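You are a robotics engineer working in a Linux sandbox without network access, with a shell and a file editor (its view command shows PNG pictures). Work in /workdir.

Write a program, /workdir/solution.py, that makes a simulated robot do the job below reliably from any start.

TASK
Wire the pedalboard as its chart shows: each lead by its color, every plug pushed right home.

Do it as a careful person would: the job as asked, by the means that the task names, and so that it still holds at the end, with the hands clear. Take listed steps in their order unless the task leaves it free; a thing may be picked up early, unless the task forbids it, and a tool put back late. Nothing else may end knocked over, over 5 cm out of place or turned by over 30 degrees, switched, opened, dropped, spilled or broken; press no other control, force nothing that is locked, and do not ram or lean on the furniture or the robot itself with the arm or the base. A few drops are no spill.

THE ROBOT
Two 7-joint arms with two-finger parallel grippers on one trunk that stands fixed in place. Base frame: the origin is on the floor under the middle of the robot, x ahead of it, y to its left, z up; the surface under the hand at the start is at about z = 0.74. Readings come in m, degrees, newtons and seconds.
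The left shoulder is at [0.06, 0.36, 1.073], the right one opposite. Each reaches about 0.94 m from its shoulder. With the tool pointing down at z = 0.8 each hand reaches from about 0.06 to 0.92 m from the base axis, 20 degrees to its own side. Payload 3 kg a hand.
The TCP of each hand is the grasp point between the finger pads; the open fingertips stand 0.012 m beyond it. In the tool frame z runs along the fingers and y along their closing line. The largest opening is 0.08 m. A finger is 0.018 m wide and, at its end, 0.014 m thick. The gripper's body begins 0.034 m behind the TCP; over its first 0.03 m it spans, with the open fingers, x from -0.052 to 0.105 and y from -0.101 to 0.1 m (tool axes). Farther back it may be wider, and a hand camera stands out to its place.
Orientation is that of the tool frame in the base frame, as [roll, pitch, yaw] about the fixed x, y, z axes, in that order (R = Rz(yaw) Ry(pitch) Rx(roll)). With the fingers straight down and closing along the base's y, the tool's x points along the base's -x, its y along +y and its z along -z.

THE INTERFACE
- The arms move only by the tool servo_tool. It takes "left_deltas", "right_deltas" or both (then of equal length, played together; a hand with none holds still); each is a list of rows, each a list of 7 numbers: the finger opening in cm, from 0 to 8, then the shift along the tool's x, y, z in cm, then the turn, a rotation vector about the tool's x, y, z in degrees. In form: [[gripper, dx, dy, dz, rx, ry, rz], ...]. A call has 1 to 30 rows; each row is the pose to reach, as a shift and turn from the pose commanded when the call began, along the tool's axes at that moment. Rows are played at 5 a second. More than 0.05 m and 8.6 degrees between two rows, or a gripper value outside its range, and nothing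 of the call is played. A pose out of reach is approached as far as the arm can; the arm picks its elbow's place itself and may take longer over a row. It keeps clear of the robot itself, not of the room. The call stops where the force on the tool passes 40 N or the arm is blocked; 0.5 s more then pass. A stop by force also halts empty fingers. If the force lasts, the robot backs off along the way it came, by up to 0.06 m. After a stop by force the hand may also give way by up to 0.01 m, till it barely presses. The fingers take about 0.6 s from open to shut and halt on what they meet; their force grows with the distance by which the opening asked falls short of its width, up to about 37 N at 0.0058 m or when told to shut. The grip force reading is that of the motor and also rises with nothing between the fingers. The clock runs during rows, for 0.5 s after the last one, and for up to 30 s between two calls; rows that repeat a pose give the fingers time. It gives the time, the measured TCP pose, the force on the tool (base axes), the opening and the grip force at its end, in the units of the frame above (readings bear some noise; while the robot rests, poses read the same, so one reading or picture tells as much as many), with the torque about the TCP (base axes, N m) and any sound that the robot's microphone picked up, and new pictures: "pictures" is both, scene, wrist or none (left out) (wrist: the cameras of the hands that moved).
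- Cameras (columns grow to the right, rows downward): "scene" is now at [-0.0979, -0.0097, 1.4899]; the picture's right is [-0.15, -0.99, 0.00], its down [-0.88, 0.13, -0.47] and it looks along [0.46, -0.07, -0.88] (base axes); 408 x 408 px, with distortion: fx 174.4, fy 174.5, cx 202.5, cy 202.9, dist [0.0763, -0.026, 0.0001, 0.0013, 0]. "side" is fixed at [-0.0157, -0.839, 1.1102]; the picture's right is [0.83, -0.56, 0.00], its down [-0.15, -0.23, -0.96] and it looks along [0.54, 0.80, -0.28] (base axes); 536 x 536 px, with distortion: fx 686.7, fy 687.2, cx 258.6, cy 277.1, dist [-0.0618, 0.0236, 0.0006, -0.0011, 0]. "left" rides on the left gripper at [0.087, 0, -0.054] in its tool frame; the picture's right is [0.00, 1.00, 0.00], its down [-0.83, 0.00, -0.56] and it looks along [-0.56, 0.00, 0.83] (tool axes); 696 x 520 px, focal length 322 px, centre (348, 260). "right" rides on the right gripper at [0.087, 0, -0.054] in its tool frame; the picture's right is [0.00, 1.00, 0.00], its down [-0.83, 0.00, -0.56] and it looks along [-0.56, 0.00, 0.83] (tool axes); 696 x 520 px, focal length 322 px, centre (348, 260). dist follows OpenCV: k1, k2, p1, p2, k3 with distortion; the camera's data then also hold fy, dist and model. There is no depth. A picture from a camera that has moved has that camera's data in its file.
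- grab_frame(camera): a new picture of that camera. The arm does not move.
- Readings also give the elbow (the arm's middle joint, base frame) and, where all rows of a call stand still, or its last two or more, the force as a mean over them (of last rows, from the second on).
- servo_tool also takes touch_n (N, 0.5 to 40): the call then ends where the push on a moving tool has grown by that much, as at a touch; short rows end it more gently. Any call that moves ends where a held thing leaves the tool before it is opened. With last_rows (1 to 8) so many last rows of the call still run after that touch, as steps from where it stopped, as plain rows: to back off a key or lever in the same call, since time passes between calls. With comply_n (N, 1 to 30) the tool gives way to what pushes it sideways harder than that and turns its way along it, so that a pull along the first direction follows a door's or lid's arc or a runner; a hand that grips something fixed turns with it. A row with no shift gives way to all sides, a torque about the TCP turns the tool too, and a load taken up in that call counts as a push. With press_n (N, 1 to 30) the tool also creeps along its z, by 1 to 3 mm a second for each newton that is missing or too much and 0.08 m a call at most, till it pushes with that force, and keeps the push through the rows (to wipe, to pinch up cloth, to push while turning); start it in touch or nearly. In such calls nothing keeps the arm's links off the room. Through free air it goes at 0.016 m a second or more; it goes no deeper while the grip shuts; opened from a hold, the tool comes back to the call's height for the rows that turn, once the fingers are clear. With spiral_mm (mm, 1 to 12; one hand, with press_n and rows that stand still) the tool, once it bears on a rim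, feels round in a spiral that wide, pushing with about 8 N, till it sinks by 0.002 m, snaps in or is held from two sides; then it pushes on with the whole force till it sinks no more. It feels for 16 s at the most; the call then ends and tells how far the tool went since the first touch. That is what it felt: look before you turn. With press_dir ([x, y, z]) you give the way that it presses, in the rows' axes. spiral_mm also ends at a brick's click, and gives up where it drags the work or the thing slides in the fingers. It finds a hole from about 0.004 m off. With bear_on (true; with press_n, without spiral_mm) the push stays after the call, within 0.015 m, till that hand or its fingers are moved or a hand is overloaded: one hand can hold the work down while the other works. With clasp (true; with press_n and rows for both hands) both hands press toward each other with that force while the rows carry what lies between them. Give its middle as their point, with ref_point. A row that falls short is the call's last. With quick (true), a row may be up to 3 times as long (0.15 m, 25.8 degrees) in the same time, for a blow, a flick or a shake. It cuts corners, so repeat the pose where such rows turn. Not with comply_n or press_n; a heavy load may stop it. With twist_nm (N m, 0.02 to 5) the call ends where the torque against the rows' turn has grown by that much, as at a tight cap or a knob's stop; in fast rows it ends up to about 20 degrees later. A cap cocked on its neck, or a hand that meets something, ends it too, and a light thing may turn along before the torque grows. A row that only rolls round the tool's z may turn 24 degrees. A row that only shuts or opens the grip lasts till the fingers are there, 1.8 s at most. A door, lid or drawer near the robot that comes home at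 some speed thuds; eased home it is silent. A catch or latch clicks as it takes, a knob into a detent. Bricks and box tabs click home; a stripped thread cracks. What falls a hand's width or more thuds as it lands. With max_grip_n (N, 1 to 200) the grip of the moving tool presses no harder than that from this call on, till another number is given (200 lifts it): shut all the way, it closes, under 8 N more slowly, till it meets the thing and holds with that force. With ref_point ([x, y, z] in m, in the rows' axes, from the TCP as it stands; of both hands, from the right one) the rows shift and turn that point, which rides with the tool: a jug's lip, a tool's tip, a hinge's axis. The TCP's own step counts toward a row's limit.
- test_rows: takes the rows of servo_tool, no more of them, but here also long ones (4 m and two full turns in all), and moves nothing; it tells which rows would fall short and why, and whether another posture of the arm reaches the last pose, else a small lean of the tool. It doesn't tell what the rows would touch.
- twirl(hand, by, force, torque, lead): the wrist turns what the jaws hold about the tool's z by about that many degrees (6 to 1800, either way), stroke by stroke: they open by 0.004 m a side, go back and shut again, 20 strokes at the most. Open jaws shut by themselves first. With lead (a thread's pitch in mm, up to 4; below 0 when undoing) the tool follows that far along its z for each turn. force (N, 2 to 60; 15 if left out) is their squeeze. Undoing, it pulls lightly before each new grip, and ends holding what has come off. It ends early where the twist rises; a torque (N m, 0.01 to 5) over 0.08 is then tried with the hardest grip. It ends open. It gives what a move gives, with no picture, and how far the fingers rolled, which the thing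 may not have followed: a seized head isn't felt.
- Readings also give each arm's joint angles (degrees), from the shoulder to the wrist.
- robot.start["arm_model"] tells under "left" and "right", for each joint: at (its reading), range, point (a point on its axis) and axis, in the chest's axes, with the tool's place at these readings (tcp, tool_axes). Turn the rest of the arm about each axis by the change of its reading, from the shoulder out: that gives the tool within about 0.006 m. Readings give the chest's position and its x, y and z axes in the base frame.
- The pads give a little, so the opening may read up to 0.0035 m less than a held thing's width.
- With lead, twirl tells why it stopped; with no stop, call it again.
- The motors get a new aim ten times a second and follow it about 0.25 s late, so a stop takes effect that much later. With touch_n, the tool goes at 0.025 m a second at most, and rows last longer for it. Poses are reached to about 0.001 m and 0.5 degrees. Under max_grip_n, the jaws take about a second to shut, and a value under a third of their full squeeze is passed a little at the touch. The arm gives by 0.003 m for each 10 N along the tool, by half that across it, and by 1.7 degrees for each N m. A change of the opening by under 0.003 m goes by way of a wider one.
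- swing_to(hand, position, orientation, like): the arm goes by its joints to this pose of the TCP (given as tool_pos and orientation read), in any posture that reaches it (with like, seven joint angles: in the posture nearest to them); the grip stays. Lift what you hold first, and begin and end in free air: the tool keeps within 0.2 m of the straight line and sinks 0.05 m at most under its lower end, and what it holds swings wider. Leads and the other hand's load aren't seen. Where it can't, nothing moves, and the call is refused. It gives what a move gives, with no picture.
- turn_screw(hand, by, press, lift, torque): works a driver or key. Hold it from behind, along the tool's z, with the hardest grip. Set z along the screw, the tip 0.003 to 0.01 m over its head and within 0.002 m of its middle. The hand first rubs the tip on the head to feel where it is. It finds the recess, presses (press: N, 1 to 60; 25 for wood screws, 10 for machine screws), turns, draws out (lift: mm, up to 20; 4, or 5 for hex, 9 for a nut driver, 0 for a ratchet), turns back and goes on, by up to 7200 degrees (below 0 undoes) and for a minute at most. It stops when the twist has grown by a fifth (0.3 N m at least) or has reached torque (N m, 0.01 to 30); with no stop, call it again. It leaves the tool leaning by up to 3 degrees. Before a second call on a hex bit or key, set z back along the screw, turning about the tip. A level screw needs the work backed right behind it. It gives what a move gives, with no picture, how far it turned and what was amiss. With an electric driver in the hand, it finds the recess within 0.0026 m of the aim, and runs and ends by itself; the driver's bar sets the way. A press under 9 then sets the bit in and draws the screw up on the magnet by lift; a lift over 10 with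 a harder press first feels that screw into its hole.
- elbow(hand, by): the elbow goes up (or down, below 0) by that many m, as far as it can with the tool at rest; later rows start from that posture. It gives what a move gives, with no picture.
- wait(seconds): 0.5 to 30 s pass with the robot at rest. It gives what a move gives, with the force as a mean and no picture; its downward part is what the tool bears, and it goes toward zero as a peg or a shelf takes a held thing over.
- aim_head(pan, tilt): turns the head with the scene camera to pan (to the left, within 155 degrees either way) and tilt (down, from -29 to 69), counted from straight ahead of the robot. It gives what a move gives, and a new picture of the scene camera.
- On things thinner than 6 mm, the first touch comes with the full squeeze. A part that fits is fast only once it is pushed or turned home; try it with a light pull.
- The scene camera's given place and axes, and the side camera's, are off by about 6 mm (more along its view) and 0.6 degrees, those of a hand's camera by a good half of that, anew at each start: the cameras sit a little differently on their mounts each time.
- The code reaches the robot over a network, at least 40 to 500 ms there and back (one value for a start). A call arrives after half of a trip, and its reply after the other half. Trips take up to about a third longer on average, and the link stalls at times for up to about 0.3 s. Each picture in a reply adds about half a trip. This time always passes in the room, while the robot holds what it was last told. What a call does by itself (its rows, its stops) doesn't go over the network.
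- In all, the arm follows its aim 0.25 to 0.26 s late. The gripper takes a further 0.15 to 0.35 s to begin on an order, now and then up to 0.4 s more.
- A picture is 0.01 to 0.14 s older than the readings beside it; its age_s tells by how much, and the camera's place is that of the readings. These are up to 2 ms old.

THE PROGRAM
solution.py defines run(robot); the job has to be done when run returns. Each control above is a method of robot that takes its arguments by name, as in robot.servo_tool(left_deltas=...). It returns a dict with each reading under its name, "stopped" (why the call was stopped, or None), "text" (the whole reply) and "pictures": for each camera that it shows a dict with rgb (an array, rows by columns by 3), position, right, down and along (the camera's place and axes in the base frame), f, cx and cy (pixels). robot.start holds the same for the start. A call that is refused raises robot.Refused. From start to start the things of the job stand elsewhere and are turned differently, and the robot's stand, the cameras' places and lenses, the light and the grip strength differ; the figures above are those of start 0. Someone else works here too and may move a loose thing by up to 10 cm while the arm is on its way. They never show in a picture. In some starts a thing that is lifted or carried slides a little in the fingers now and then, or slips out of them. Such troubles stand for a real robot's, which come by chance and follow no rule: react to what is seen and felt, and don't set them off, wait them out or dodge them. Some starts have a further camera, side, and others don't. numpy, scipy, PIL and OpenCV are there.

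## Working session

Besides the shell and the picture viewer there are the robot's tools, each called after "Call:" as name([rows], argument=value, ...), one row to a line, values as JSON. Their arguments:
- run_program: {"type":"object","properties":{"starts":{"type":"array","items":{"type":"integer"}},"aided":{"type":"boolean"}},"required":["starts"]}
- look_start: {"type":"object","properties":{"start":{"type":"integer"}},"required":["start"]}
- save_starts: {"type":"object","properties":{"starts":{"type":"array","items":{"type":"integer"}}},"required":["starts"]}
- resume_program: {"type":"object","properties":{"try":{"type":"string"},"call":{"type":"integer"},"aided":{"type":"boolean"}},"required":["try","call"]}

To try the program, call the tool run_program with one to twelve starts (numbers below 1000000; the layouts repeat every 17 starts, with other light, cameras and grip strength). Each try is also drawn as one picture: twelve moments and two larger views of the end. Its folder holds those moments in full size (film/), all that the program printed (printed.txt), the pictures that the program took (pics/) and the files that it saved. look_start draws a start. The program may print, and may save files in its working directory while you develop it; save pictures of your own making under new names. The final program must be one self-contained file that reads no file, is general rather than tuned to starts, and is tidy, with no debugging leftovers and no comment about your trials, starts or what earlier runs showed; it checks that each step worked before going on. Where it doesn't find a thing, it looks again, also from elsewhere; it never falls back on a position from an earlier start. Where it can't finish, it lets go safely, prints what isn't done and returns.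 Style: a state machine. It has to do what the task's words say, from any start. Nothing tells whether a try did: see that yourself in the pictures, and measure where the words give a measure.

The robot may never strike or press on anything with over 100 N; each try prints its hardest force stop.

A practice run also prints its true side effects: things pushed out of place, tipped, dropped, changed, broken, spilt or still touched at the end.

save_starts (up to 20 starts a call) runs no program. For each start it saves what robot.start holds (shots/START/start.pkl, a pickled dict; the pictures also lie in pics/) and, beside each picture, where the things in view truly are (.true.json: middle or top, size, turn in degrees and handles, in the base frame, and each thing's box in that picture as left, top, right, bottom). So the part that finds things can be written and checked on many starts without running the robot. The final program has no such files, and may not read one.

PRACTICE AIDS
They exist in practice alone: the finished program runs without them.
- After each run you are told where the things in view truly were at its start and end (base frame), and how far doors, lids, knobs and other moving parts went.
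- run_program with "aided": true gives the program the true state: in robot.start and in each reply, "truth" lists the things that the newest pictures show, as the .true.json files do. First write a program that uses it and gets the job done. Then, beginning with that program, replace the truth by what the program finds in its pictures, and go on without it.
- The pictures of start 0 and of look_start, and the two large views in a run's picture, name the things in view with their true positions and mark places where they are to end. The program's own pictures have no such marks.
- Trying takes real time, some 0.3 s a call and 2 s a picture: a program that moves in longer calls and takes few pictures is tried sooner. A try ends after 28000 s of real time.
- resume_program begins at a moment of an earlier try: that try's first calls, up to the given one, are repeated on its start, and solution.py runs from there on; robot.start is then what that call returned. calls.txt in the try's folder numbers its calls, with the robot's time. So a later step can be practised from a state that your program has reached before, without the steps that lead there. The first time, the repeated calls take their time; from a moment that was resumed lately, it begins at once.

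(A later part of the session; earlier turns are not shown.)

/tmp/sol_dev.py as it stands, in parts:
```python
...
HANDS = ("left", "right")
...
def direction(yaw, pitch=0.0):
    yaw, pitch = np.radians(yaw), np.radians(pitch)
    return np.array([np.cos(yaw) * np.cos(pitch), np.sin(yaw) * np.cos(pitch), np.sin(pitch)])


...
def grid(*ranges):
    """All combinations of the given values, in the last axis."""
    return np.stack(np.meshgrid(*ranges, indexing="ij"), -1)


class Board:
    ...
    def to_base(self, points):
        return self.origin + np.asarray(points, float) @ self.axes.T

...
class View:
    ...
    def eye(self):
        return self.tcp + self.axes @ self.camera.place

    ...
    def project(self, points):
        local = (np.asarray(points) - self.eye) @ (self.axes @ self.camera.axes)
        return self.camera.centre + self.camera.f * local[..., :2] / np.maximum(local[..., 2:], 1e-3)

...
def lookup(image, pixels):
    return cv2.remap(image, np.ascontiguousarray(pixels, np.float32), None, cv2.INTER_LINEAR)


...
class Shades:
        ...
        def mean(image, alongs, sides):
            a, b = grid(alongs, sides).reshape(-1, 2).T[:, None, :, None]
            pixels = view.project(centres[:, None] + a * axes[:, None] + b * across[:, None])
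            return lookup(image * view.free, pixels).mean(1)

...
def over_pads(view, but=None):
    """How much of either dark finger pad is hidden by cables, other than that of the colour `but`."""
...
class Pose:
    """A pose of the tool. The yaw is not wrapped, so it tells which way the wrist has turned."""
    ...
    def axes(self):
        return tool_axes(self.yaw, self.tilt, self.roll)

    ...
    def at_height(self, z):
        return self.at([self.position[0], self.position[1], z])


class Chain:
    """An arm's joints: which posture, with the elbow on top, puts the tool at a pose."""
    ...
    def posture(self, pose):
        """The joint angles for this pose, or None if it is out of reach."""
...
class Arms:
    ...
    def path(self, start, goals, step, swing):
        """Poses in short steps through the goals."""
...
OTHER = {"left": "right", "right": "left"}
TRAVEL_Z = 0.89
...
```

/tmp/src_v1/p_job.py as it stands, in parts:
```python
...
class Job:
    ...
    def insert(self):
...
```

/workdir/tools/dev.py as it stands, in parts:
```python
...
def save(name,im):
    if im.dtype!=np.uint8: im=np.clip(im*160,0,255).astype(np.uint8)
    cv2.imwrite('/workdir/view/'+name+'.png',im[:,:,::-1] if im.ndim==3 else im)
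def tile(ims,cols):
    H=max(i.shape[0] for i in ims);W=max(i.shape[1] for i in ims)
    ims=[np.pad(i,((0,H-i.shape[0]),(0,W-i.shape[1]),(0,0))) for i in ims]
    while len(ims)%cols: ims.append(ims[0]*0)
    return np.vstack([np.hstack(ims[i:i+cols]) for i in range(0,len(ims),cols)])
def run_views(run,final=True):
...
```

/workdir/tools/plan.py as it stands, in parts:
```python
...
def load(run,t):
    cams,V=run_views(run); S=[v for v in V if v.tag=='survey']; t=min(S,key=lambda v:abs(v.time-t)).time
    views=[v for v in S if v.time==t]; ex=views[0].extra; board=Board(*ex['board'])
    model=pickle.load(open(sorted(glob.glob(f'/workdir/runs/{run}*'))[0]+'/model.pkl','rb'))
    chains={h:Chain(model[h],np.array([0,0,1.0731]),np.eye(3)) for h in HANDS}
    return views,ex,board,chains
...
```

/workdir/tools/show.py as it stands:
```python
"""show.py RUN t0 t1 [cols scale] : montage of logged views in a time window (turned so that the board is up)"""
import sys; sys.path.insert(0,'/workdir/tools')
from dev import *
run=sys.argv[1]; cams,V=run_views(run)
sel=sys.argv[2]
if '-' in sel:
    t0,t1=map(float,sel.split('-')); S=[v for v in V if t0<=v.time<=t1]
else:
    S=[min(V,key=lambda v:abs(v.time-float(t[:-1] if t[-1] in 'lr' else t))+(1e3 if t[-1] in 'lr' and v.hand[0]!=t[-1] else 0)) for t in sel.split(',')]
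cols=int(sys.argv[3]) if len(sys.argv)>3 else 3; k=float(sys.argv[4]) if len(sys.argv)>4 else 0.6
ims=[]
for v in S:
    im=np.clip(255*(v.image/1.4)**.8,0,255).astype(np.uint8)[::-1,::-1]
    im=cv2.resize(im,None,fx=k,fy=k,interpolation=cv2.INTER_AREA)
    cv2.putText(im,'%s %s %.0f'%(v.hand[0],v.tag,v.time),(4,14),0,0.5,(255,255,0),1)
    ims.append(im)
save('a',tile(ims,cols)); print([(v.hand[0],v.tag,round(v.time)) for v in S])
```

View /workdir/view/b.png

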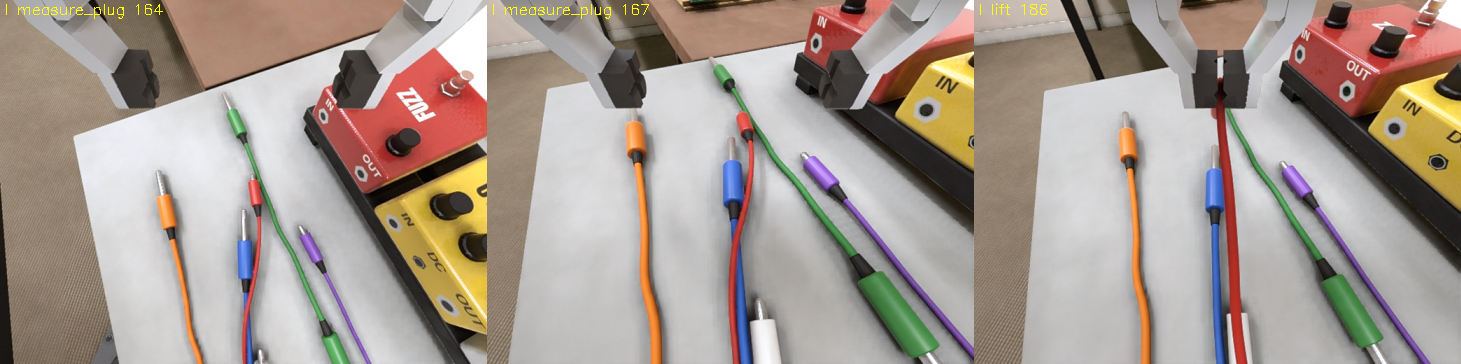

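View /workdir/view/a.png

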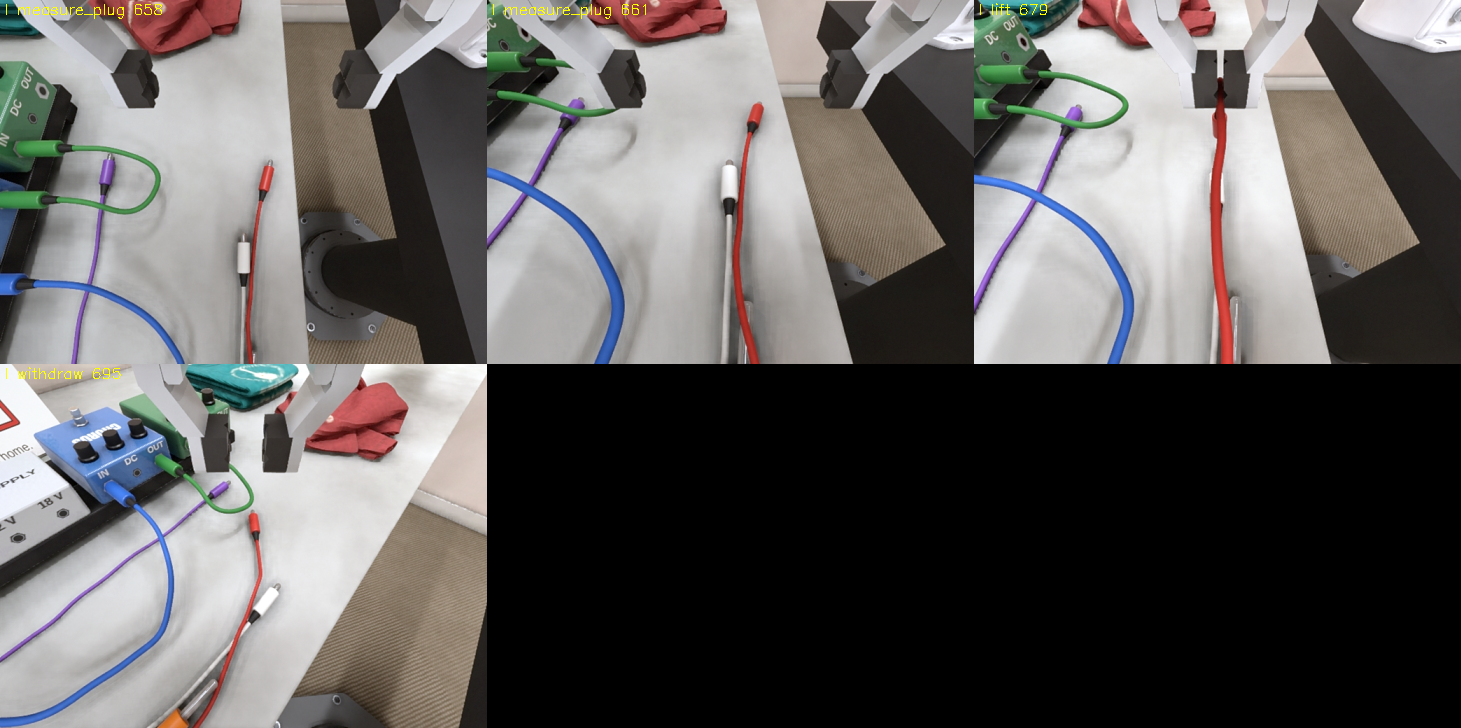

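```bash
cd /workdir && awk '/== approach t=889/,/== approach t=98/' runs/015_start11/log.txt | cut -c1-200 | grep -v '^   [a-z]* [0-9]* (d' | head -50; python3 tools/maps.py 015_start11 800-1101 3 1.5; cp view/a.png view/b.png;  python3 tools/show.py 015_start11 895-932 4 0.55
```

```text
== approach t=889
  >> right blue 8 False (d89 y-110 h6 yaw-91 p0 s0.95) [cable skew-51 tilt24 open47 behind53 z16 cost10.4]
== measure_cable t=897
   cable 0.83 [0. 0. 0.]
== take t=898
   down True [1.3 0.1 1.9] [ 0.6 -0.3  2.3]
   shut 1.9 [ 56.5   0.   17.4 -24.3] [4.9 1.4 4.2]
== lift t=908
   lifted True 1.8 over 0.00 [ 1.9  0.6 -1.4]
== lay_down t=912
   place [-180.  -75.] -50.0 0.9
   conveyed False 1.8 [ 4.7  0.2 -2.8]
== put_back t=914
== failed t=920
== withdraw t=920
   risen True over 0.00
== survey t=926
   jacks [[0, 4], [8, 13]] 0.55 [ 0.   0.4 -0. ] 0.02
   seats {11: 0.0, 10: 0.0, 12: -1.0, 6: 1.0, 9: 1.0, 5: 1.5, 2: -1.5, 1: -2.0, 3: 0.5, 7: None}
== approach t=934
  >> left blue 4 True (d82 y246 h6 yaw92 p0 s1.00) [body skew58 tilt24 open62 behind-2 z16 cost9.5]
== measure_plug t=942
   fit (d82 y246 h7 yaw91 p0 s1.00) [body skew58 tilt24 open61 behind2 z16 cost3.6]
== take t=947
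   down False [-0.6  1.  -0.1] [-1.1  1.1  2.2]
   shut 6.1 [  6.9   0.   10.  -24.1] [-0.3  0.2  0.9]
== lift t=962
   lifted True 6.1 over 0.00 [ 0.   0.  -0.1]
== lay_down t=966
   place [-120.  240.] 30.0 0.4
   conveyed True 6.1 [ 0.5 -0.2 -0.8]
== withdraw t=975
   risen True over 0.00
== survey t=981
   jacks [[0, 4], [8, 13]] 0.25 [-0.1 -0.1 -0. ] 0.03
   seats {11: 0.0, 10: 0.0, 12: -1.0, 6: 1.0, 9: 1.0, 5: 1.5, 2: -2.0, 1: -2.0, 3: 0.5, 7: None}
== approach t=989
[('r', 'measure_cable', 898), ('r', 'lift', 912), ('r', 'withdraw', 926)]
```

View /workdir/view/b.png

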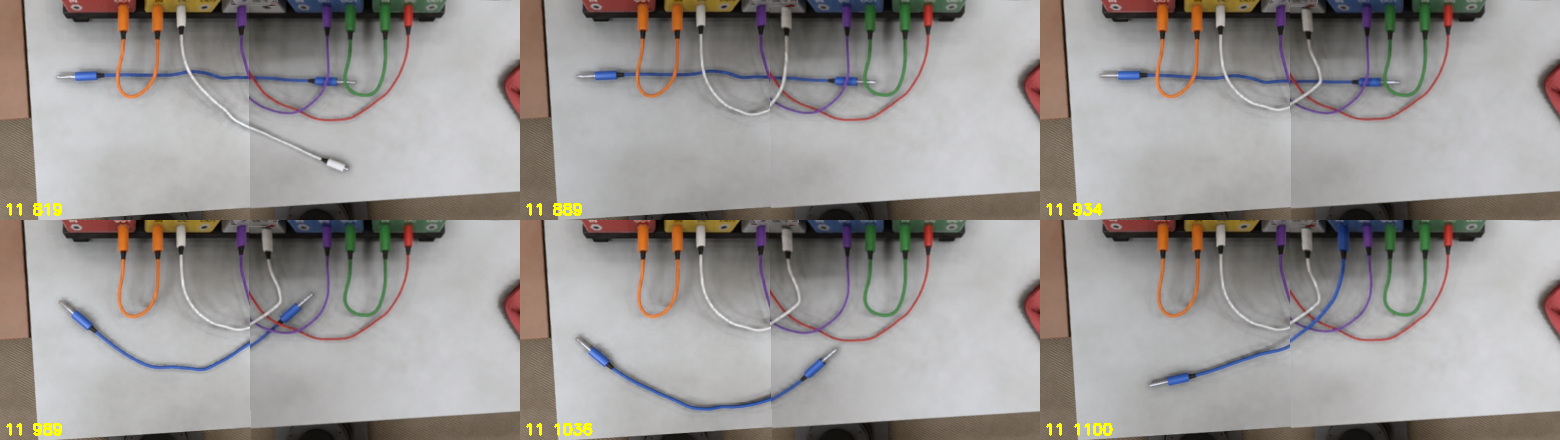

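View /workdir/view/a.png

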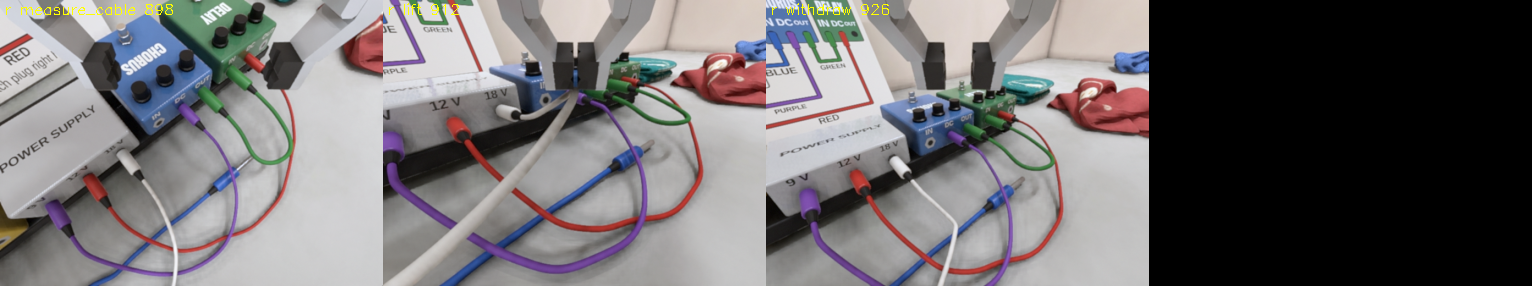

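```bash
cd /workdir && awk '/== approach t=520/,/== survey t=55/' runs/015_start4/log.txt | cut -c1-420 | head -20; echo; awk '/== approach t=237/,/== survey t=31/' runs/015_start2/log.txt | cut -c1-300 | head -30; echo;  awk '/== approach t=936/,/== survey t=98/' runs/015_start5/log.txt | cut -c1-300; python3 tools/show.py 015_start4 525-555 4 0.55; cp view/a.png view/b.png;  python3 tools/show.py 015_start2 240-320 4 0.55
```

```text
== approach t=520
  >> left orange 2 True (d240 y170 h6 yaw-164 p0 s0.98) [body skew0 tilt4 open27 behind2 z14 cost0.0]
== measure_plug t=531
   fit (d238 y170 h8 yaw-166 p-6 s1.00) [body skew0 tilt-2 open27 behind2 z13 cost0.0]
== take t=535
   down False [ 0.   0.1 -0.8] [ 0.1 -0.4 -0.3]
   !! move failed in move take stopped in row 1 (left hand): the force on the tool passed its limit at 40 N (the readings are from after the stop); the commanded pose is now the measured one {'left': array([-0.4,  1. , -0.5,  0.2,  0.3,  0.1])} {'left': array([  47.,   24.,   -5.,  150.,    9.,    6., -132.])}
   shut 25.8 [ 2.   0.   4.  -4.3] [-1.8  0.   3.5]
== put_back t=544
== failed t=546
== withdraw t=546
   risen True over 0.00
== survey t=552

== approach t=237
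  >> left green 11 True (d95 y260 h5 yaw92 p0 s0.91) [body skew-34 tilt4 open44 behind5 z16 cost3.1]
== measure_plug t=249
   fit (d95 y260 h7 yaw93 p-0 s0.96) [body skew-24 tilt4 open32 behind-3 z14 cost2.7]
== take t=255
   down True [ 1.4 -0.4  2.1] [ 0.2 -0.6  2.1]
   shut 12.6 [-1.8  0.   8.1 -3.7] [-0.2 -0.2  0.9]
== lift t=266
   lifted True 12.5 over 0.82 [ 0.1  0.  -0. ]
== put_back t=270
== failed t=277
== withdraw t=277
   risen True over 1.00
   risen True over 0.91
   !! move failed in move withdraw None {'left': array([  1.1,  -0.2,   0.7, -13.3,  -0.1,  -0.1])} {'left': array([ 92.,  95., -90., 130.,  90.,  95., 119.])}
   risen True over 0.96
   risen True over 0.98
   risen True over 0.23
== survey t=313

== approach t=936
  >> left white 3 True (d15 y118 h46 yaw0 p0 s0.00) [seated skew0 tilt4 open16 behind3 z50 cost0.0]
== take t=943
   down False [-1.1 -0.1  0.4] [0.1 0.1 1.3]
   shut 10.1 [ 3.   0.   4.7 -4.3] [-0.1  0.2  0.1]
== push_home t=956
   push 30.0 [ 8.5  0.2 -0.9] [-21.    1.5   5. ]  False
   push 30.0 [10.7  0.  -1.6] [-22.    1.8   3.8]  False
   push 30.0 [13.5 -0.  -1.8] [-22.5   1.6   4.3]  False
   push 30.0 [17.   0.1 -2.3] [-27.    3.1   7.5]  False
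== release t=968
== withdraw t=970
   risen False over 0.02
   !! move failed in move withdraw stopped in row 2 (left hand): the force on the tool passed its limit at 40 N (the readings are from after the stop); the commanded pose is now the measured one {'left': array([ 0.2, -0.9,  7.9,  0. ,  0. ,  0.1])} {'left': array([ 20.,  37.,  -1., 111.,  -2.,  28.,
   risen False over 0.00
   risen True over 0.00
== survey t=985
[('l', 'measure_plug', 532), ('l', 'measure_plug', 535), ('l', 'withdraw', 552)]
[('l', 'measure_plug', 250), ('l', 'measure_plug', 255), ('l', 'lift', 270), ('l', 'withdraw', 283), ('l', 'withdraw', 289), ('l', 'withdraw', 296), ('l', 'withdraw', 304), ('l', 'withdraw', 313)]
```

View /workdir/view/b.png

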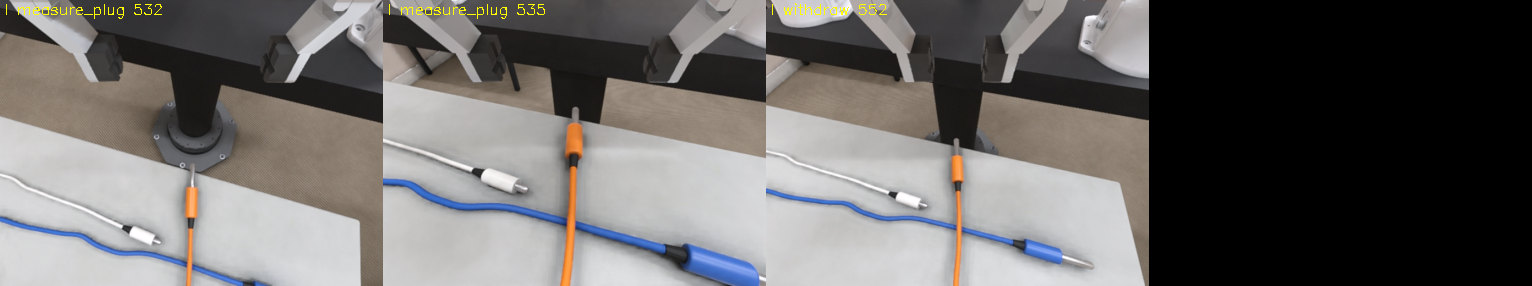

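View /workdir/view/a.png

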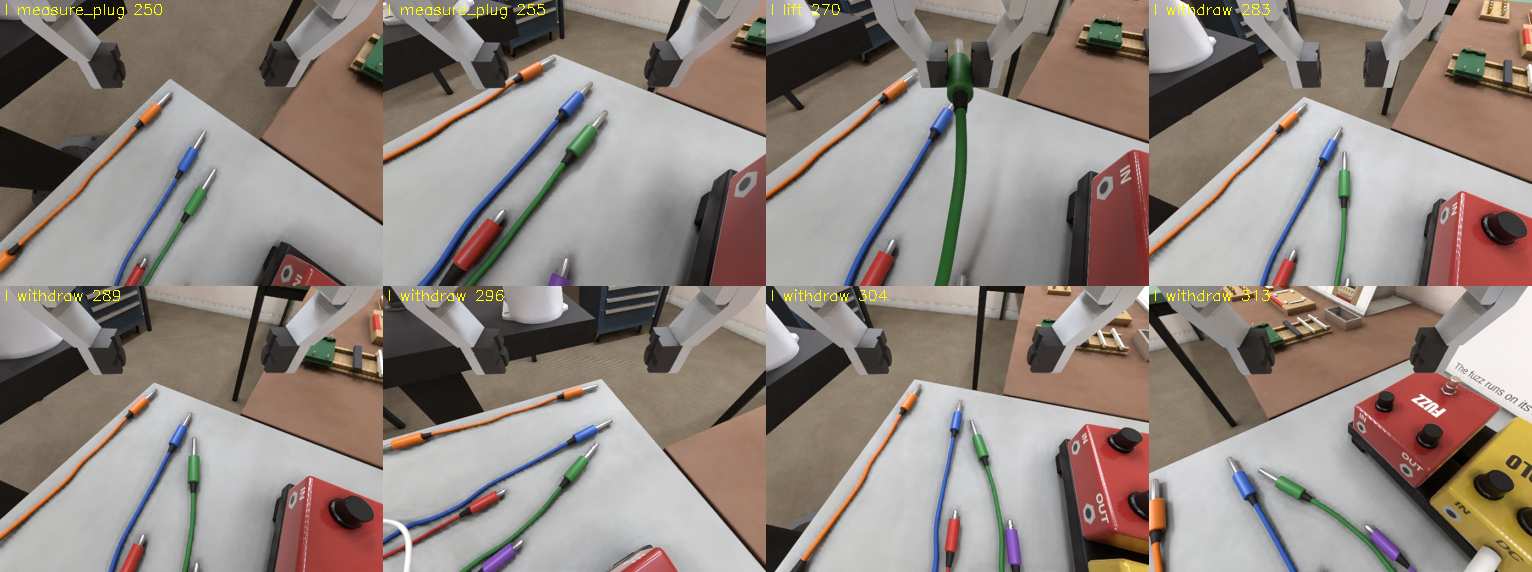

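```bash
cd /workdir && cat src/z_tail.py tools/dev.py; python3 - <<'E'
import pickle
m=pickle.load(open('/workdir/runs/015_start3/model.pkl','rb'))
for h in m: print(h, m[h]['range'], m[h]['point'])
E
sed -n 1,12p runs/015_start3/calls.txt | cut -c1-250; grep -n swing runs/015_start3/calls.txt | sed -n 1,5p | cut -c1-250
```

```text
import pickle as _pickle, sys as _sys
np.set_printoptions(precision=1, suppress=True, linewidth=200)
_LOG = []
_JOB = [None]
_view = Arms.view
def _logged(self, hand):
    v = _view(self, hand)
    f = _sys._getframe(1)
    while f.f_code.co_name.startswith('<') or f.f_code.co_name in ('shades', 'look_with_both'): f = f.f_back
    j = _JOB[0]; extra = {}
    if j:
        e = j.errand
        extra = dict(board=None if j.board is None else (*j.board.origin, j.board.yaw), plugged=dict(j.plugged), wiring=j.wiring)
        if e: extra.update(colour=e.plug.colour, plug=(*e.plug.centre, e.plug.yaw, e.plug.pitch), jack=e.jack, hold=None if e.hold is None else tuple(e.hold), grasp=(e.grasp.kind, *e.grasp.pose.values, e.grasp.opening))
    _LOG.append(dict(hand=hand, sum=int(v.rgb.sum()), tcp=v.tcp, axes=v.axes, opening=v.opening, tag=f.f_code.co_name, time=self.reading.get('time'),
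        given=(v.camera.given_place, v.camera.given_axes), error=v.camera.error, white=v.camera.white, extra=extra))
    _pickle.dump(_LOG, open('views.pkl', 'wb'))
    return v
Arms.view = _logged
_init = Job.__init__
def _new_init(self, robot):
    _init(self, robot); _JOB[0] = self; _pickle.dump(robot.start['arm_model'], open('model.pkl', 'wb'))
Job.__init__ = _new_init
def dev(*a):
    with open('log.txt', 'a') as f: print(*a, file=f)
def plug_text(board, p):
    c = board.to_board(p.centre) * 1000
    return '(d%.0f y%.0f h%.0f yaw%.0f p%.0f s%.2f)' % (-c[0], c[1], 1000 * (p.centre[2] - TABLE_Z), p.yaw - board.yaw, p.pitch, p.score)
def grasp_text(g):
    return '[%s skew%.0f tilt%.0f open%.0f behind%.0f z%.0f cost%.1f]' % (g.kind, g.skew, g.pose.tilt, 1000 * g.opening, 1000 * g.behind, 1000 * (g.pose.position[2] - TABLE_Z), g.cost)
_move_both = Arms.move_both
def _logged_move(self, goals, **kw):
    ok = _move_both(self, goals, **kw)
    st = self.reading['stopped']
    if not ok and not (st and ('as much as was asked' in st or 'spiral_mm' in kw)):
        dev('   !! move failed in', _sys._getframe(1).f_code.co_name, _sys._getframe(2).f_code.co_name, st,
            {h: (self.pose(h).values - g[-1].values) * [1000, 1000, 1000, 1, 1, 1] for h, g in goals.items()}, {h: np.round(self.reading[h + '_joint angles']) for h in goals})
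    return ok
Arms.move_both = _logged_move
def _resume(robot, run, upto=None):
    """dev: a Job with the calibration of an earlier try"""
    L = _STATE
    robot.start['pictures'] = robot.start.get('pictures') or {}
    for h in HANDS:
        if h not in robot.start['pictures']: robot.start['pictures'][h] = robot.grab_frame(camera=h)['pictures'][h]
    robot.start.setdefault('arm_model', L['arm_model'])
    j = Job(robot)
    for h in HANDS:
        c = j.arms.cameras[h]; c.given_place, c.given_axes = map(np.array, L[h]['given']); c.white = np.array(L[h]['white'], np.float32); c.correct(np.array(L[h]['error']))
    j.board = Board(*L['board']); j.jack_z = {h: j.board.origin[2] for h in HANDS}; j.wiring = L['wiring']; j.plugged = L['plugged']
    return j
import sys,glob,pickle,json,time
import numpy as np
src=''.join(open(f).read() for f in sorted(glob.glob('/workdir/src/[a-y]_*.py')))
tail=open('/workdir/src/z_tail.py').read(); src+='\nnp.set_printoptions(precision=1, suppress=True, linewidth=200)\nQUIET=[False]\ndef dev(*a):\n    if not QUIET[0]: print(*a)\n'+tail[tail.index('def plug_text'):tail.index('_move_both = ')]
open('/tmp/sol_dev.py','w').write(src); sys.path.insert(0,'/tmp')
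from sol_dev import *
def old_views(path):
    L=pickle.load(open(path,'rb')); cams={}; V=[]
    for c in L:
        h=c['hand']
        if h not in cams: cams[h]=Camera(c,*c['tcp'])
        v=View(cams[h],c['rgb'],*c['tcp'],c['width']); v.hand=h; V.append(v)
    return cams,V
def save(name,im):
    if im.dtype!=np.uint8: im=np.clip(im*160,0,255).astype(np.uint8)
    cv2.imwrite('/workdir/view/'+name+'.png',im[:,:,::-1] if im.ndim==3 else im)
def tile(ims,cols):
    H=max(i.shape[0] for i in ims);W=max(i.shape[1] for i in ims)
    ims=[np.pad(i,((0,H-i.shape[0]),(0,W-i.shape[1]),(0,0))) for i in ims]
    while len(ims)%cols: ims.append(ims[0]*0)
    return np.vstack([np.hstack(ims[i:i+cols]) for i in range(0,len(ims),cols)])
def run_views(run,final=True):
    run=sorted(glob.glob(f'/workdir/runs/{run}*'))[0]
    L=pickle.load(open(run+'/views.pkl','rb')); files={}
    for f in glob.glob(run+'/pics/*.png'):
        if f.endswith(('left.png','right.png')):
            im=np.ascontiguousarray(cv2.imread(f)[:,:,::-1]); files[int(im.sum())]=(f,im)
    cams={};V=[]
    for c in L:
        h=c['hand']
        if h not in cams:
            k=Camera.__new__(Camera); k.f=322.4; k.centre=np.array([347.5,259.5]); k.given_place,k.given_axes=c['given']; k.white=c['white']; k.correct(c['error']); cams[h]=k
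        if final: cams[h].white=c['white']; cams[h].correct(c['error'])
    for c in L:
        f,im=files[c['sum']]
        v=View(cams[c['hand']],im,c['tcp'],c['axes'],c['opening']); v.hand=c['hand']; v.tag=c['tag']; v.file=f; v.time=c['time']; v.extra=c.get('extra',{}); V.append(v)
    return cams,V
def draw_plug(im,v,p,col=(0,255,255),k=1):
    a,b=v.project(np.array([p.root,p.tip]))*k
    cv2.line(im,tuple(map(int,a)),tuple(map(int,b)),col,1); cv2.circle(im,tuple(map(int,b)),3,col,1)
def held_pose(v,held):
    a,d,p=held; c=v.tcp+v.axes@[-a,0,d]; ax=v.axes@np.array([-np.cos(np.radians(p)),0,-np.sin(np.radians(p))]); return c,ax
def zoom(v,shape,c,ax,k=5,half=(34,60),gain=None,col=(0,255,255)):
    u=v.project(c+ax*0.002); x0,y0=int(u[0])-half[0],int(u[1])-half[1]-8
    im=np.pad(v.rgb,((200,200),(200,200),(0,0)))[y0+200:y0+2*half[1]+200,x0+200:x0+2*half[0]+200].astype(np.float32)/v.camera.white
    im=np.clip(255*(im/1.2)**.7,0,255).astype(np.uint8)
    im=cv2.resize(im,None,fx=k,fy=k,interpolation=cv2.INTER_CUBIC)
    n=unit(np.cross(ax,UP)); m=np.cross(ax,n); t=np.linspace(0,2*np.pi,24)[:,None]; h=shape.body/2
    for s,r in ((h,shape.radius),(-h,shape.radius),(-h,shape.cone_radius),(-h-shape.cone,shape.cable_radius),(h+shape.pin,shape.pin_radius)):
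        for p in (v.project(c+s*ax+r*(np.cos(t)*n+np.sin(t)*m))-[x0,y0]+.5)*k: cv2.circle(im,(int(p[0]),int(p[1])),1,col,-1)
    return np.ascontiguousarray(im[::-1,::-1])
left [[-164.0, 164.0], [-99.0, 99.0], [-164.0, 164.0], [6.0, 174.0], [-164.0, 164.0], [-33.0, 179.0], [-209.0, 119.0]] [[0.06, 0.36, 0.0], [0.06, 0.36, 0.0], [-0.1082, 0.372, 0.2672], [-0.0391, 0.3621, 0.3112], [0.3376, 0.3191, 0.2088], [0.3376, 0.3191, 0.2088], [0.4251, 0.3098, 0.1018]]
right [[-164.0, 164.0], [-99.0, 99.0], [-164.0, 164.0], [6.0, 174.0], [-164.0, 164.0], [-33.0, 179.0], [-209.0, 119.0]] [[0.06, -0.36, 0.0], [0.06, -0.36, 0.0], [0.105, -0.3308, 0.3114], [0.1691, -0.2808, 0.2975], [0.4619, -0.051, 0.1722], [0.4619, -0.051, 0.1722], [0.531, 0.0036, 0.0653]]
1 2.1 s swing_to
2 3.8 s swing_to
3 5.3 s servo_tool
4 9.6 s swing_to
5 11.7 s servo_tool
6 14.4 s servo_tool
7 18.2 s servo_tool
8 21.0 s servo_tool
9 23.1 s servo_tool
10 27.9 s servo_tool
11 31.5 s swing_to
12 36.2 s servo_tool
1:1 2.1 s swing_to
2:2 3.8 s swing_to
4:4 9.6 s swing_to
11:11 31.5 s swing_to
17:17 50.8 s swing_to
```

```bash
cd /workdir && cat > /tmp/sw.py <<'E'
import sys,re; sys.path.insert(0,'/workdir/tools')
from dev import *
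rows=[]
for run in sorted(glob.glob('runs/015_*')):
    L=pickle.load(open(run+'/views.pkl','rb')); b=Board(*[l for l in L if l['tag']=='survey'][0]['extra']['board'])
    model=pickle.load(open(run+'/model.pkl','rb')); chains={h:Chain(model[h],np.array([0,0,1.0731]),np.eye(3)) for h in HANDS}
    txt=open(run+'/log.txt').read()
    for m in re.finditer(r'== approach t=(\d+)\n  >> (\w+) (\w+) (\d+) \w+ \(d(-?\d+) y(-?\d+) h\d+ yaw(-?\d+).*?\[(\w+) skew(-?\d+).*?behind(-?\d+).*?\n((?:   .*\n)*)== (\w+)',txt):
        t,h,c,j,d,y,yaw,kind,skew,beh,rest,nxt=m.groups()
        yw=float(yaw)-float(skew)+b.yaw
        p=b.to_base([-float(d)/1000,float(y)/1000,0])-float(beh)/1000*direction(float(yaw)+b.yaw)
        top=Pose(p+0.07*direction(yw),yw,-15.0).at_height(TRAVEL_Z)
        other=chains[OTHER[h]].points[0]; own=chains[h].points[0]
        w=top.position-0.21*top.axes[:,2]
        st='FAIL' if 'move failed' in rest or nxt=='failed' else 'refused' if 'refused' in rest else ''
        q=chains[h].posture(top)
        rows.append((np.linalg.norm((w-other)[:2]),run[9:],t,h,kind,top.position[:2].round(2).tolist(),round(yw),st,None if q is None else q.round().astype(int).tolist(),'own %.2f'%np.linalg.norm((w-own)[:2])))
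rows.sort(key=lambda r:r[0])
for i,r in enumerate(rows):
    if i<32 or r[7]: print('%.3f'%r[0],*r[1:])
E
python3 /tmp/sw.py | awk '!(/seated/ && seen[$2 $4 $5 $6]++)'
```

```text
0.149 start3 1056 right body [0.26, 0.31] 180 FAIL [79, 37, -3, 94, -17, 47, -91] own 0.69
0.149 start3 1034 right body [0.26, 0.33] 161 FAIL [79, 43, -3, 81, -15, 58, -75] own 0.73
0.149 start3 1253 right body [0.26, 0.31] 179 FAIL [79, 37, -3, 93, -17, 48, -91] own 0.69
0.150 start3 1209 right body [0.26, 0.34] 160 FAIL [79, 44, -3, 80, -15, 59, -74] own 0.73
0.161 start8 851 left body [0.23, -0.24] -175 FAIL [80, 26, -3, 112, -20, 42, -82] own 0.62
0.165 start3 1165 right body [0.26, 0.29] 196 FAIL [78, 33, -4, 102, -18, 39, -107] own 0.66
0.179 start3 1013 right body [0.28, 0.36] 138 FAIL [78, 54, -2, 61, -12, 73, -57] own 0.78
0.182 start3 1187 right body [0.28, 0.36] 136 FAIL [78, 55, -2, 59, -11, 74, -55] own 0.78
0.194 start8 872 left cable [0.27, -0.24] -175 refused [76, 27, -3, 110, -20, 42, -86] own 0.62
0.205 start3 1230 right cable [0.31, 0.33] 138 FAIL [75, 49, -3, 71, -13, 68, -59] own 0.75
0.214 start3 1276 right cable [0.31, 0.32] 137 FAIL [75, 48, -3, 72, -13, 67, -58] own 0.75
0.216 start10 198 right body [0.33, 0.33] 180 refused [74, 44, -3, 82, -16, 50, -99] own 0.72
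0.227 start0 901 left body [0.3, -0.27] -106 refused [72, 40, -1, 84, -8, 68, -30] own 0.72
0.227 start7 304 left body [0.32, -0.28] -140 refused [73, 40, -3, 86, -14, 60, -62] own 0.71
0.231 start0 590 right body [0.28, 0.21] 93 refused [72, 31, -1, 100, -6, 63, -19] own 0.66
0.233 start8 632 left body [0.29, -0.23] -105 refused [72, 34, -1, 95, -9, 64, -30] own 0.68
0.246 start3 428 left body [0.24, -0.14] -175  [75, 13, -2, 132, -26, 34, -81] own 0.52
0.251 start8 327 right body [0.31, 0.3] 88 refused [71, 49, -1, 69, -4, 76, -17] own 0.76
0.258 start4 464 right body [0.35, 0.25] 140  [70, 36, -3, 93, -15, 56, -63] own 0.69
0.260 start0 1009 left cable [0.36, -0.36] -141 FAIL [72, 64, -3, 44, -12, 78, -67] own 0.80
0.290 start0 448 left body [0.35, -0.3] -93  [68, 53, -1, 61, -5, 79, -23] own 0.77
0.292 start1 956 right body [0.34, 0.25] 87  [67, 41, -1, 83, -5, 70, -18] own 0.72
0.294 start11 819 left body [0.38, -0.28] -116  [68, 48, -2, 71, -11, 71, -46] own 0.75
0.296 start8 517 right body [0.31, 0.16] 79  [66, 26, 0, 109, -4, 60, -12] own 0.63
0.297 start1 616 left body [0.36, -0.28] -94  [68, 50, -1, 68, -6, 76, -25] own 0.76
0.298 start0 515 right body [0.33, 0.16] 97  [66, 26, -1, 109, -9, 58, -27] own 0.63
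0.302 start8 126 right body [0.34, 0.21] 86  [66, 35, -1, 93, -5, 66, -19] own 0.69
0.305 start8 467 right body [0.33, 0.17] 86  [65, 28, -1, 105, -6, 61, -18] own 0.64
0.306 start8 770 right body [0.36, 0.28] 89  [67, 50, -1, 68, -5, 76, -21] own 0.76
0.307 start11 630 right body [0.37, 0.17] 143  [65, 26, -3, 111, -19, 47, -66] own 0.62
0.313 start8 55 left body [0.35, -0.2] -91  [65, 34, -1, 96, -7, 64, -23] own 0.68
0.314 start3 853 right body [0.38, 0.26] 100  [66, 46, -1, 75, -8, 72, -31] own 0.74
0.703 start11 1100 left seated [0.68, -0.15] -3 FAIL None own 0.85
0.724 start2 693 right seated [0.7, 0.14] 3 FAIL None own 0.85
0.769 start5 578 right seated [0.73, 0.09] 5 FAIL None own 0.85
```

```bash
cd /workdir && cat > /tmp/op.py <<'E'
import sys,re; sys.path.insert(0,'/workdir/tools')
from dev import *
rows=[];ims=[]
for run in sorted(glob.glob('runs/015_*'))+sorted(glob.glob('runs/011_*')):
    cams,V=run_views(run[5:])
    for v in V:
        if v.tag in('lift','withdraw','retreat','release','rise'):
            but=v.extra.get('colour') if v.tag=='lift' else None
            o=over_pads(v,but)
            if o>0.12:
                rows.append((o,run[5:],round(v.time),v.tag,but))
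                im=v.rgb[40:200,170:526].copy(); cv2.putText(im,'%s %d %s %.2f'%(run[5:].replace('start',''),v.time,v.tag[:4],o),(2,150),0,0.5,(255,255,0),1); ims.append((o,im))
print(len(rows))
ims.sort(key=lambda a:-a[0]); save('a',tile([i for _,i in ims[:35]],5))
E
python3 /tmp/op.py
```

```text
19
```

View /workdir/view/a.png

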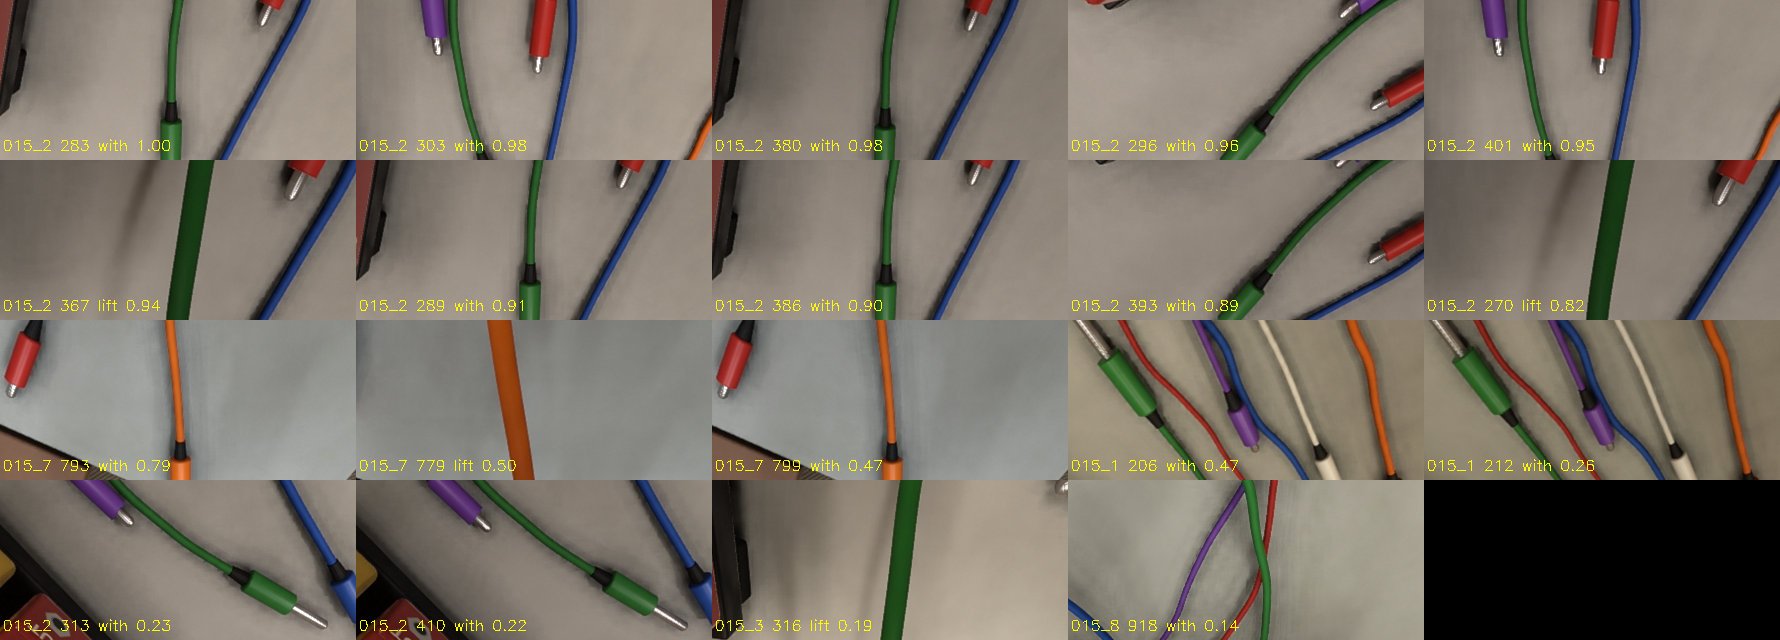

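```bash
cd /workdir && cat > /tmp/op.py <<'E'
import sys,re; sys.path.insert(0,'/workdir/tools')
from dev import *
rows=[];ims=[]
outline = np.r_[grid(np.linspace(-0.001, 0.009, 12), [-0.0075])[:, 0], grid([0.009], np.linspace(-0.007, 0.003, 12))[:, 0]]
for run in sorted(glob.glob('runs/015_*'))+sorted(glob.glob('runs/011_*')):
    cams,V=run_views(run[5:])
    for v in V:
        if v.tag in('lift','withdraw') or '011' in run and v.opening<0.03:
            but=v.extra.get('colour') if v.tag!='withdraw' else None
            o=over_pads(v,but)
            if o>0.1:
                im=v.rgb[::-1,::-1][40:200,170:526].copy()
                s=[]
                for side in (-1,1):
                    points = [[(x, side * (v.opening / 2 + y), z) for x, z in outline] for y in np.linspace(0.003, 0.006, 4)]
                    px=v.project(v.tcp + np.array(points) @ v.axes.T)
                    g=lookup(v.image,px).min(-1); s.append('%.2f/%.2f/%.2f'%(g[:,:12].mean(),g[:,12:].mean(),g.max()))
                    for p in px.reshape(-1,2)[::3]: cv2.circle(im,(int(695-p[0]-170),int(519-p[1]-40)),0,(255,0,0),-1)
                cv2.putText(im,'%s %d %s %.2f'%(run[5:].replace('start',''),v.time,v.tag[:4],o),(2,135),0,0.5,(255,255,0),1);cv2.putText(im,' '.join(s),(2,152),0,0.5,(255,255,0),1); ims.append((o,im))
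print(len(ims))
ims.sort(key=lambda a:-a[0]); save('a',tile([i for _,i in ims[:32]],4))
E
python3 /tmp/op.py
cat > /tmp/tl.py <<'E'
import re,glob
for run in sorted(glob.glob('runs/01[45]_*')):
    txt=open(run+'/log.txt').read().split('== approach')
    for i,b in enumerate(txt[:-1]):
        m=re.search(r'>> (\w+) (\w+) (\d+) True (\(d\S+ y\S+) h\S+ (yaw\S+)',b); v=re.search(r'via (\[.*?\]) tail (\[.*?\]) (-?\d+) (\S+)',b)
        if m and v and 'snap' in b:
            for n in txt[i+1:i+3]:
                k=re.search(r'>> (\w+) %s (\d+) (\w+) (\(d\S+ y\S+) h\S+ (yaw\S+)'%m[2],n)
                if k and 'seated' not in n[:200]: print(run[5:].replace('start',''),m[2],m[3],m[4],m[5],'via',v[1],'pred',v[2],v[3],v[4],'got',k[4],k[5],k[3]); break
E
python3 /tmp/tl.py | sort -k2,2 | sed 's/  */ /g'
```

```text
23
014_3 blue 8 (d121 y-59 yaw-92 via [-160. -120. 155.] pred [-137.5 170.1] 78 0.87 got (d117 y171 yaw67 True
015_0 blue 8 (d168 y-151 yaw-89 via [-121.2 -120.1 95. ] pred [-196.9 185.6] 96 0.93 got (d207 y170 yaw101 True
015_1 blue 8 (d188 y-71 yaw-98 via [-120. -80. 95.] pred [-142. 195.1] 88 0.95 got (d173 y178 yaw89 True
015_2 blue 8 (d94 y-64 yaw-85 via [-200. -40. 263.5] pred [-147.3 145.3] 68 0.79 got (d155 y156 yaw71 True
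015_3 blue 8 (d120 y-59 yaw-90 via [-160. -120. 155.] pred [-137.6 170.2] 78 0.87 got (d114 y173 yaw67 True
015_4 blue 4 (d177 y272 yaw94 via [-200. 280. 95.] pred [-165.8 -36. ] -80 0.49 got (d213 y-135 yaw-85 True
015_5 blue 8 (d182 y-113 yaw-98 via [-120. -160. 95.] pred [-154.8 166.8] 88 0.87 got (d170 y170 yaw82 True
015_7 blue 8 (d142 y-169 yaw-85 via [-110.7 -127.1 95. ] pred [-174.5 173.2] 95 0.90 got (d178 y180 yaw91 True
015_8 blue 8 (d170 y-93 yaw-98 via [-160. -80. 95.] pred [-135.9 194.9] 84 0.94 got (d151 y181 yaw79 True
014_3 green 11 (d65 y307 yaw87 via [-120. -200. 126.] pred [-132. -130.] 76 0.50 got (d161 y-50 yaw124 True
015_0 green 11 (d111 y-126 yaw-53 via [ -96.6 -157.4 95. ] pred [-156.9 -52. ] 96 0.92 got (d153 y-41 yaw102 True
015_1 green 11 (d114 y69 yaw-106 via [-120. -240. 153.] pred [-141.1 -109.5] 79 0.62 got (d167 y-54 yaw101 False
015_11 green 11 (d123 y223 yaw93 via [-200. 200. 153.] pred [-162.5 -52.6] 94 0.85 got (d149 y-51 yaw98 True
015_4 green 11 (d115 y65 yaw-90 via [-200. -120. 153.] pred [-190.5 -61.1] 99 0.96 got (d188 y-76 yaw120 True
015_7 green 11 (d115 y212 yaw92 via [-160. -120. 153.] pred [-161.8 -89.6] 47 0.72 got (d212 y-289 yaw-135 False
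015_8 green 11 (d117 y249 yaw82 via [-200. -40. 153.] pred [-184.5 -58.1] 81 0.72 got (d242 y-190 yaw-182 False
015_0 orange 1 (d267 y224 yaw97 via [-120. 120. 153.] pred [-202.3 70.4] -118 0.90 got (d220 y110 yaw-138 False
015_1 orange 1 (d194 y244 yaw78 via [-120. 200. 95.] pred [-213.3 81.5] -121 0.94 got (d227 y118 yaw-148 True
015_10 orange 1 (d211 y192 yaw95 via [-200. 200. 95.] pred [-191.8 61.9] -99 0.96 got (d246 y193 yaw182 False
015_11 orange 2 (d236 y17 yaw-88 via [-120. 120. 153.] pred [-227. 216.2] 105 0.83 got (d225 y225 yaw146 True
015_2 orange 1 (d211 y317 yaw85 via [-120. 280. 153.] pred [-202.6 164.4] -109 0.66 got (d245 y206 yaw-183 True
015_3 orange 2 (d192 y14 yaw-92 via [-120. 80. 153.] pred [-169.4 207.2] 86 0.60 got (d212 y247 yaw137 True
015_4 orange 1 (d244 y-43 yaw-90 via [-160. 240. 153.] pred [-225.8 202.6] -135 0.70 got (d220 y282 yaw140 False
015_5 orange 1 (d193 y242 yaw77 via [-120. 200. 95.] pred [-213. 79.7] -121 0.96 got (d227 y126 yaw-146 True
015_7 orange 2 (d236 y-32 yaw-91 via [-120. 200. 153.] pred [-226.5 187.8] 130 0.76 got (d191 y271 yaw121 True
015_8 orange 1 (d171 y270 yaw81 via [-125.2 230.1 95. ] pred [-204.6 71.8] -105 0.92 got (d217 y109 yaw-138 True
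015_1 purple 9 (d145 y-192 yaw-102 via [-160. 280. 255.] pred [-134.3 145.7] 57 0.70 got (d81 y154 yaw61 True
015_10 purple 9 (d73 y-298 yaw-95 via [-200. 120. 210.] pred [-86.5 47. ] -4 0.58 got (d50 y90 yaw27 True
015_11 purple 9 (d131 y-244 yaw-100 via [-160. 280. 255.] pred [-148.2 144.4] 69 0.69 got (d97 y92 yaw8 True
015_4 purple 5 (d122 y90 yaw92 via [-200. -280. 255.] pred [-132.6 -226.2] -29 0.72 got (d37 y-188 yaw-30 False
015_5 purple 9 (d123 y-257 yaw-99 via [-200. 40. 255.] pred [-112.9 50.4] 32 0.62 got (d88 y54 yaw17 True
015_8 purple 5 (d166 y136 yaw72 via [-200. 120. 255.] pred [-182.5 -28.3] -62 0.46 got (d149 y-95 yaw-38 False
015_0 red 6 (d151 y122 yaw74 via [-102.9 60.7 95. ] pred [-125.5 -268.6] -81 0.78 got (d129 y-276 yaw-83 True
015_1 red 12 (d184 y-187 yaw-102 via [-160. -280. 95.] pred [-129.8 95.4] 78 0.92 got (d132 y101 yaw75 True
015_10 red 12 (d123 y-150 yaw-92 via [-120. -120. 95.] pred [-131.6 110.1] 91 0.94 got (d136 y129 yaw85 True
015_11 red 12 (d128 y-132 yaw-82 via [ -93.2 -175.8 95. ] pred [-153.3 108.9] 95 0.96 got (d162 y115 yaw93 True
015_3 red 12 (d127 y-175 yaw-38 via [-160. -200. 95.] pred [-156.9 108.4] 89 0.96 got (d148 y128 yaw99 True
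015_5 red 12 (d151 y-130 yaw-95 via [-160. -200. 95.] pred [-135.7 110. ] 88 0.96 got (d145 y115 yaw88 True
015_7 red 12 (d125 y-155 yaw-48 via [-200. -200. 314.5] pred [-189. -40.7] 66 0.61 got (d187 y-4 yaw51 True
015_8 red 12 (d149 y-184 yaw-96 via [-200. -240. 95.] pred [-123.6 110.4] 77 0.96 got (d129 y113 yaw81 True
015_0 white 3 (d205 y139 yaw89 via [-200. 160. 150.] pred [-202.8 -117. ] -82 0.91 got (d209 y-123 yaw-102 True
015_10 white 7 (d187 y-224 yaw-96 via [-120.7 -128.8 95. ] pred [-177.6 104.6] 90 0.62 got (d176 y152 yaw64 True
015_11 white 3 (d189 y90 yaw71 via [-200. 120. 95.] pred [-205.9 -122.6] -104 0.97 got (d217 y-125 yaw-113 True
015_2 white 3 (d163 y165 yaw92 via [-160. 160. 95.] pred [-163. -141.8] -89 0.96 got (d165 y-139 yaw-89 True
015_3 white 3 (d141 y88 yaw71 via [-120. 200. 95.] pred [-190. -98.2] -95 0.86 got (d192 y-104 yaw-91 True
015_5 white 3 (d190 y32 yaw94 via [-200. 160. 150.] pred [-204.8 -120.2] -82 0.92 got (d214 y-117 yaw-110 True
015_7 white 3 (d198 y98 yaw91 via [-125.5 105.6 95. ] pred [-187. -132.] -104 0.97 got (d197 y-136 yaw-106 True
015_8 white 3 (d171 y135 yaw71 via [-160. 160. 95.] pred [-210.8 -119.8] -103 0.97 got (d218 y-125 yaw-112 True
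```

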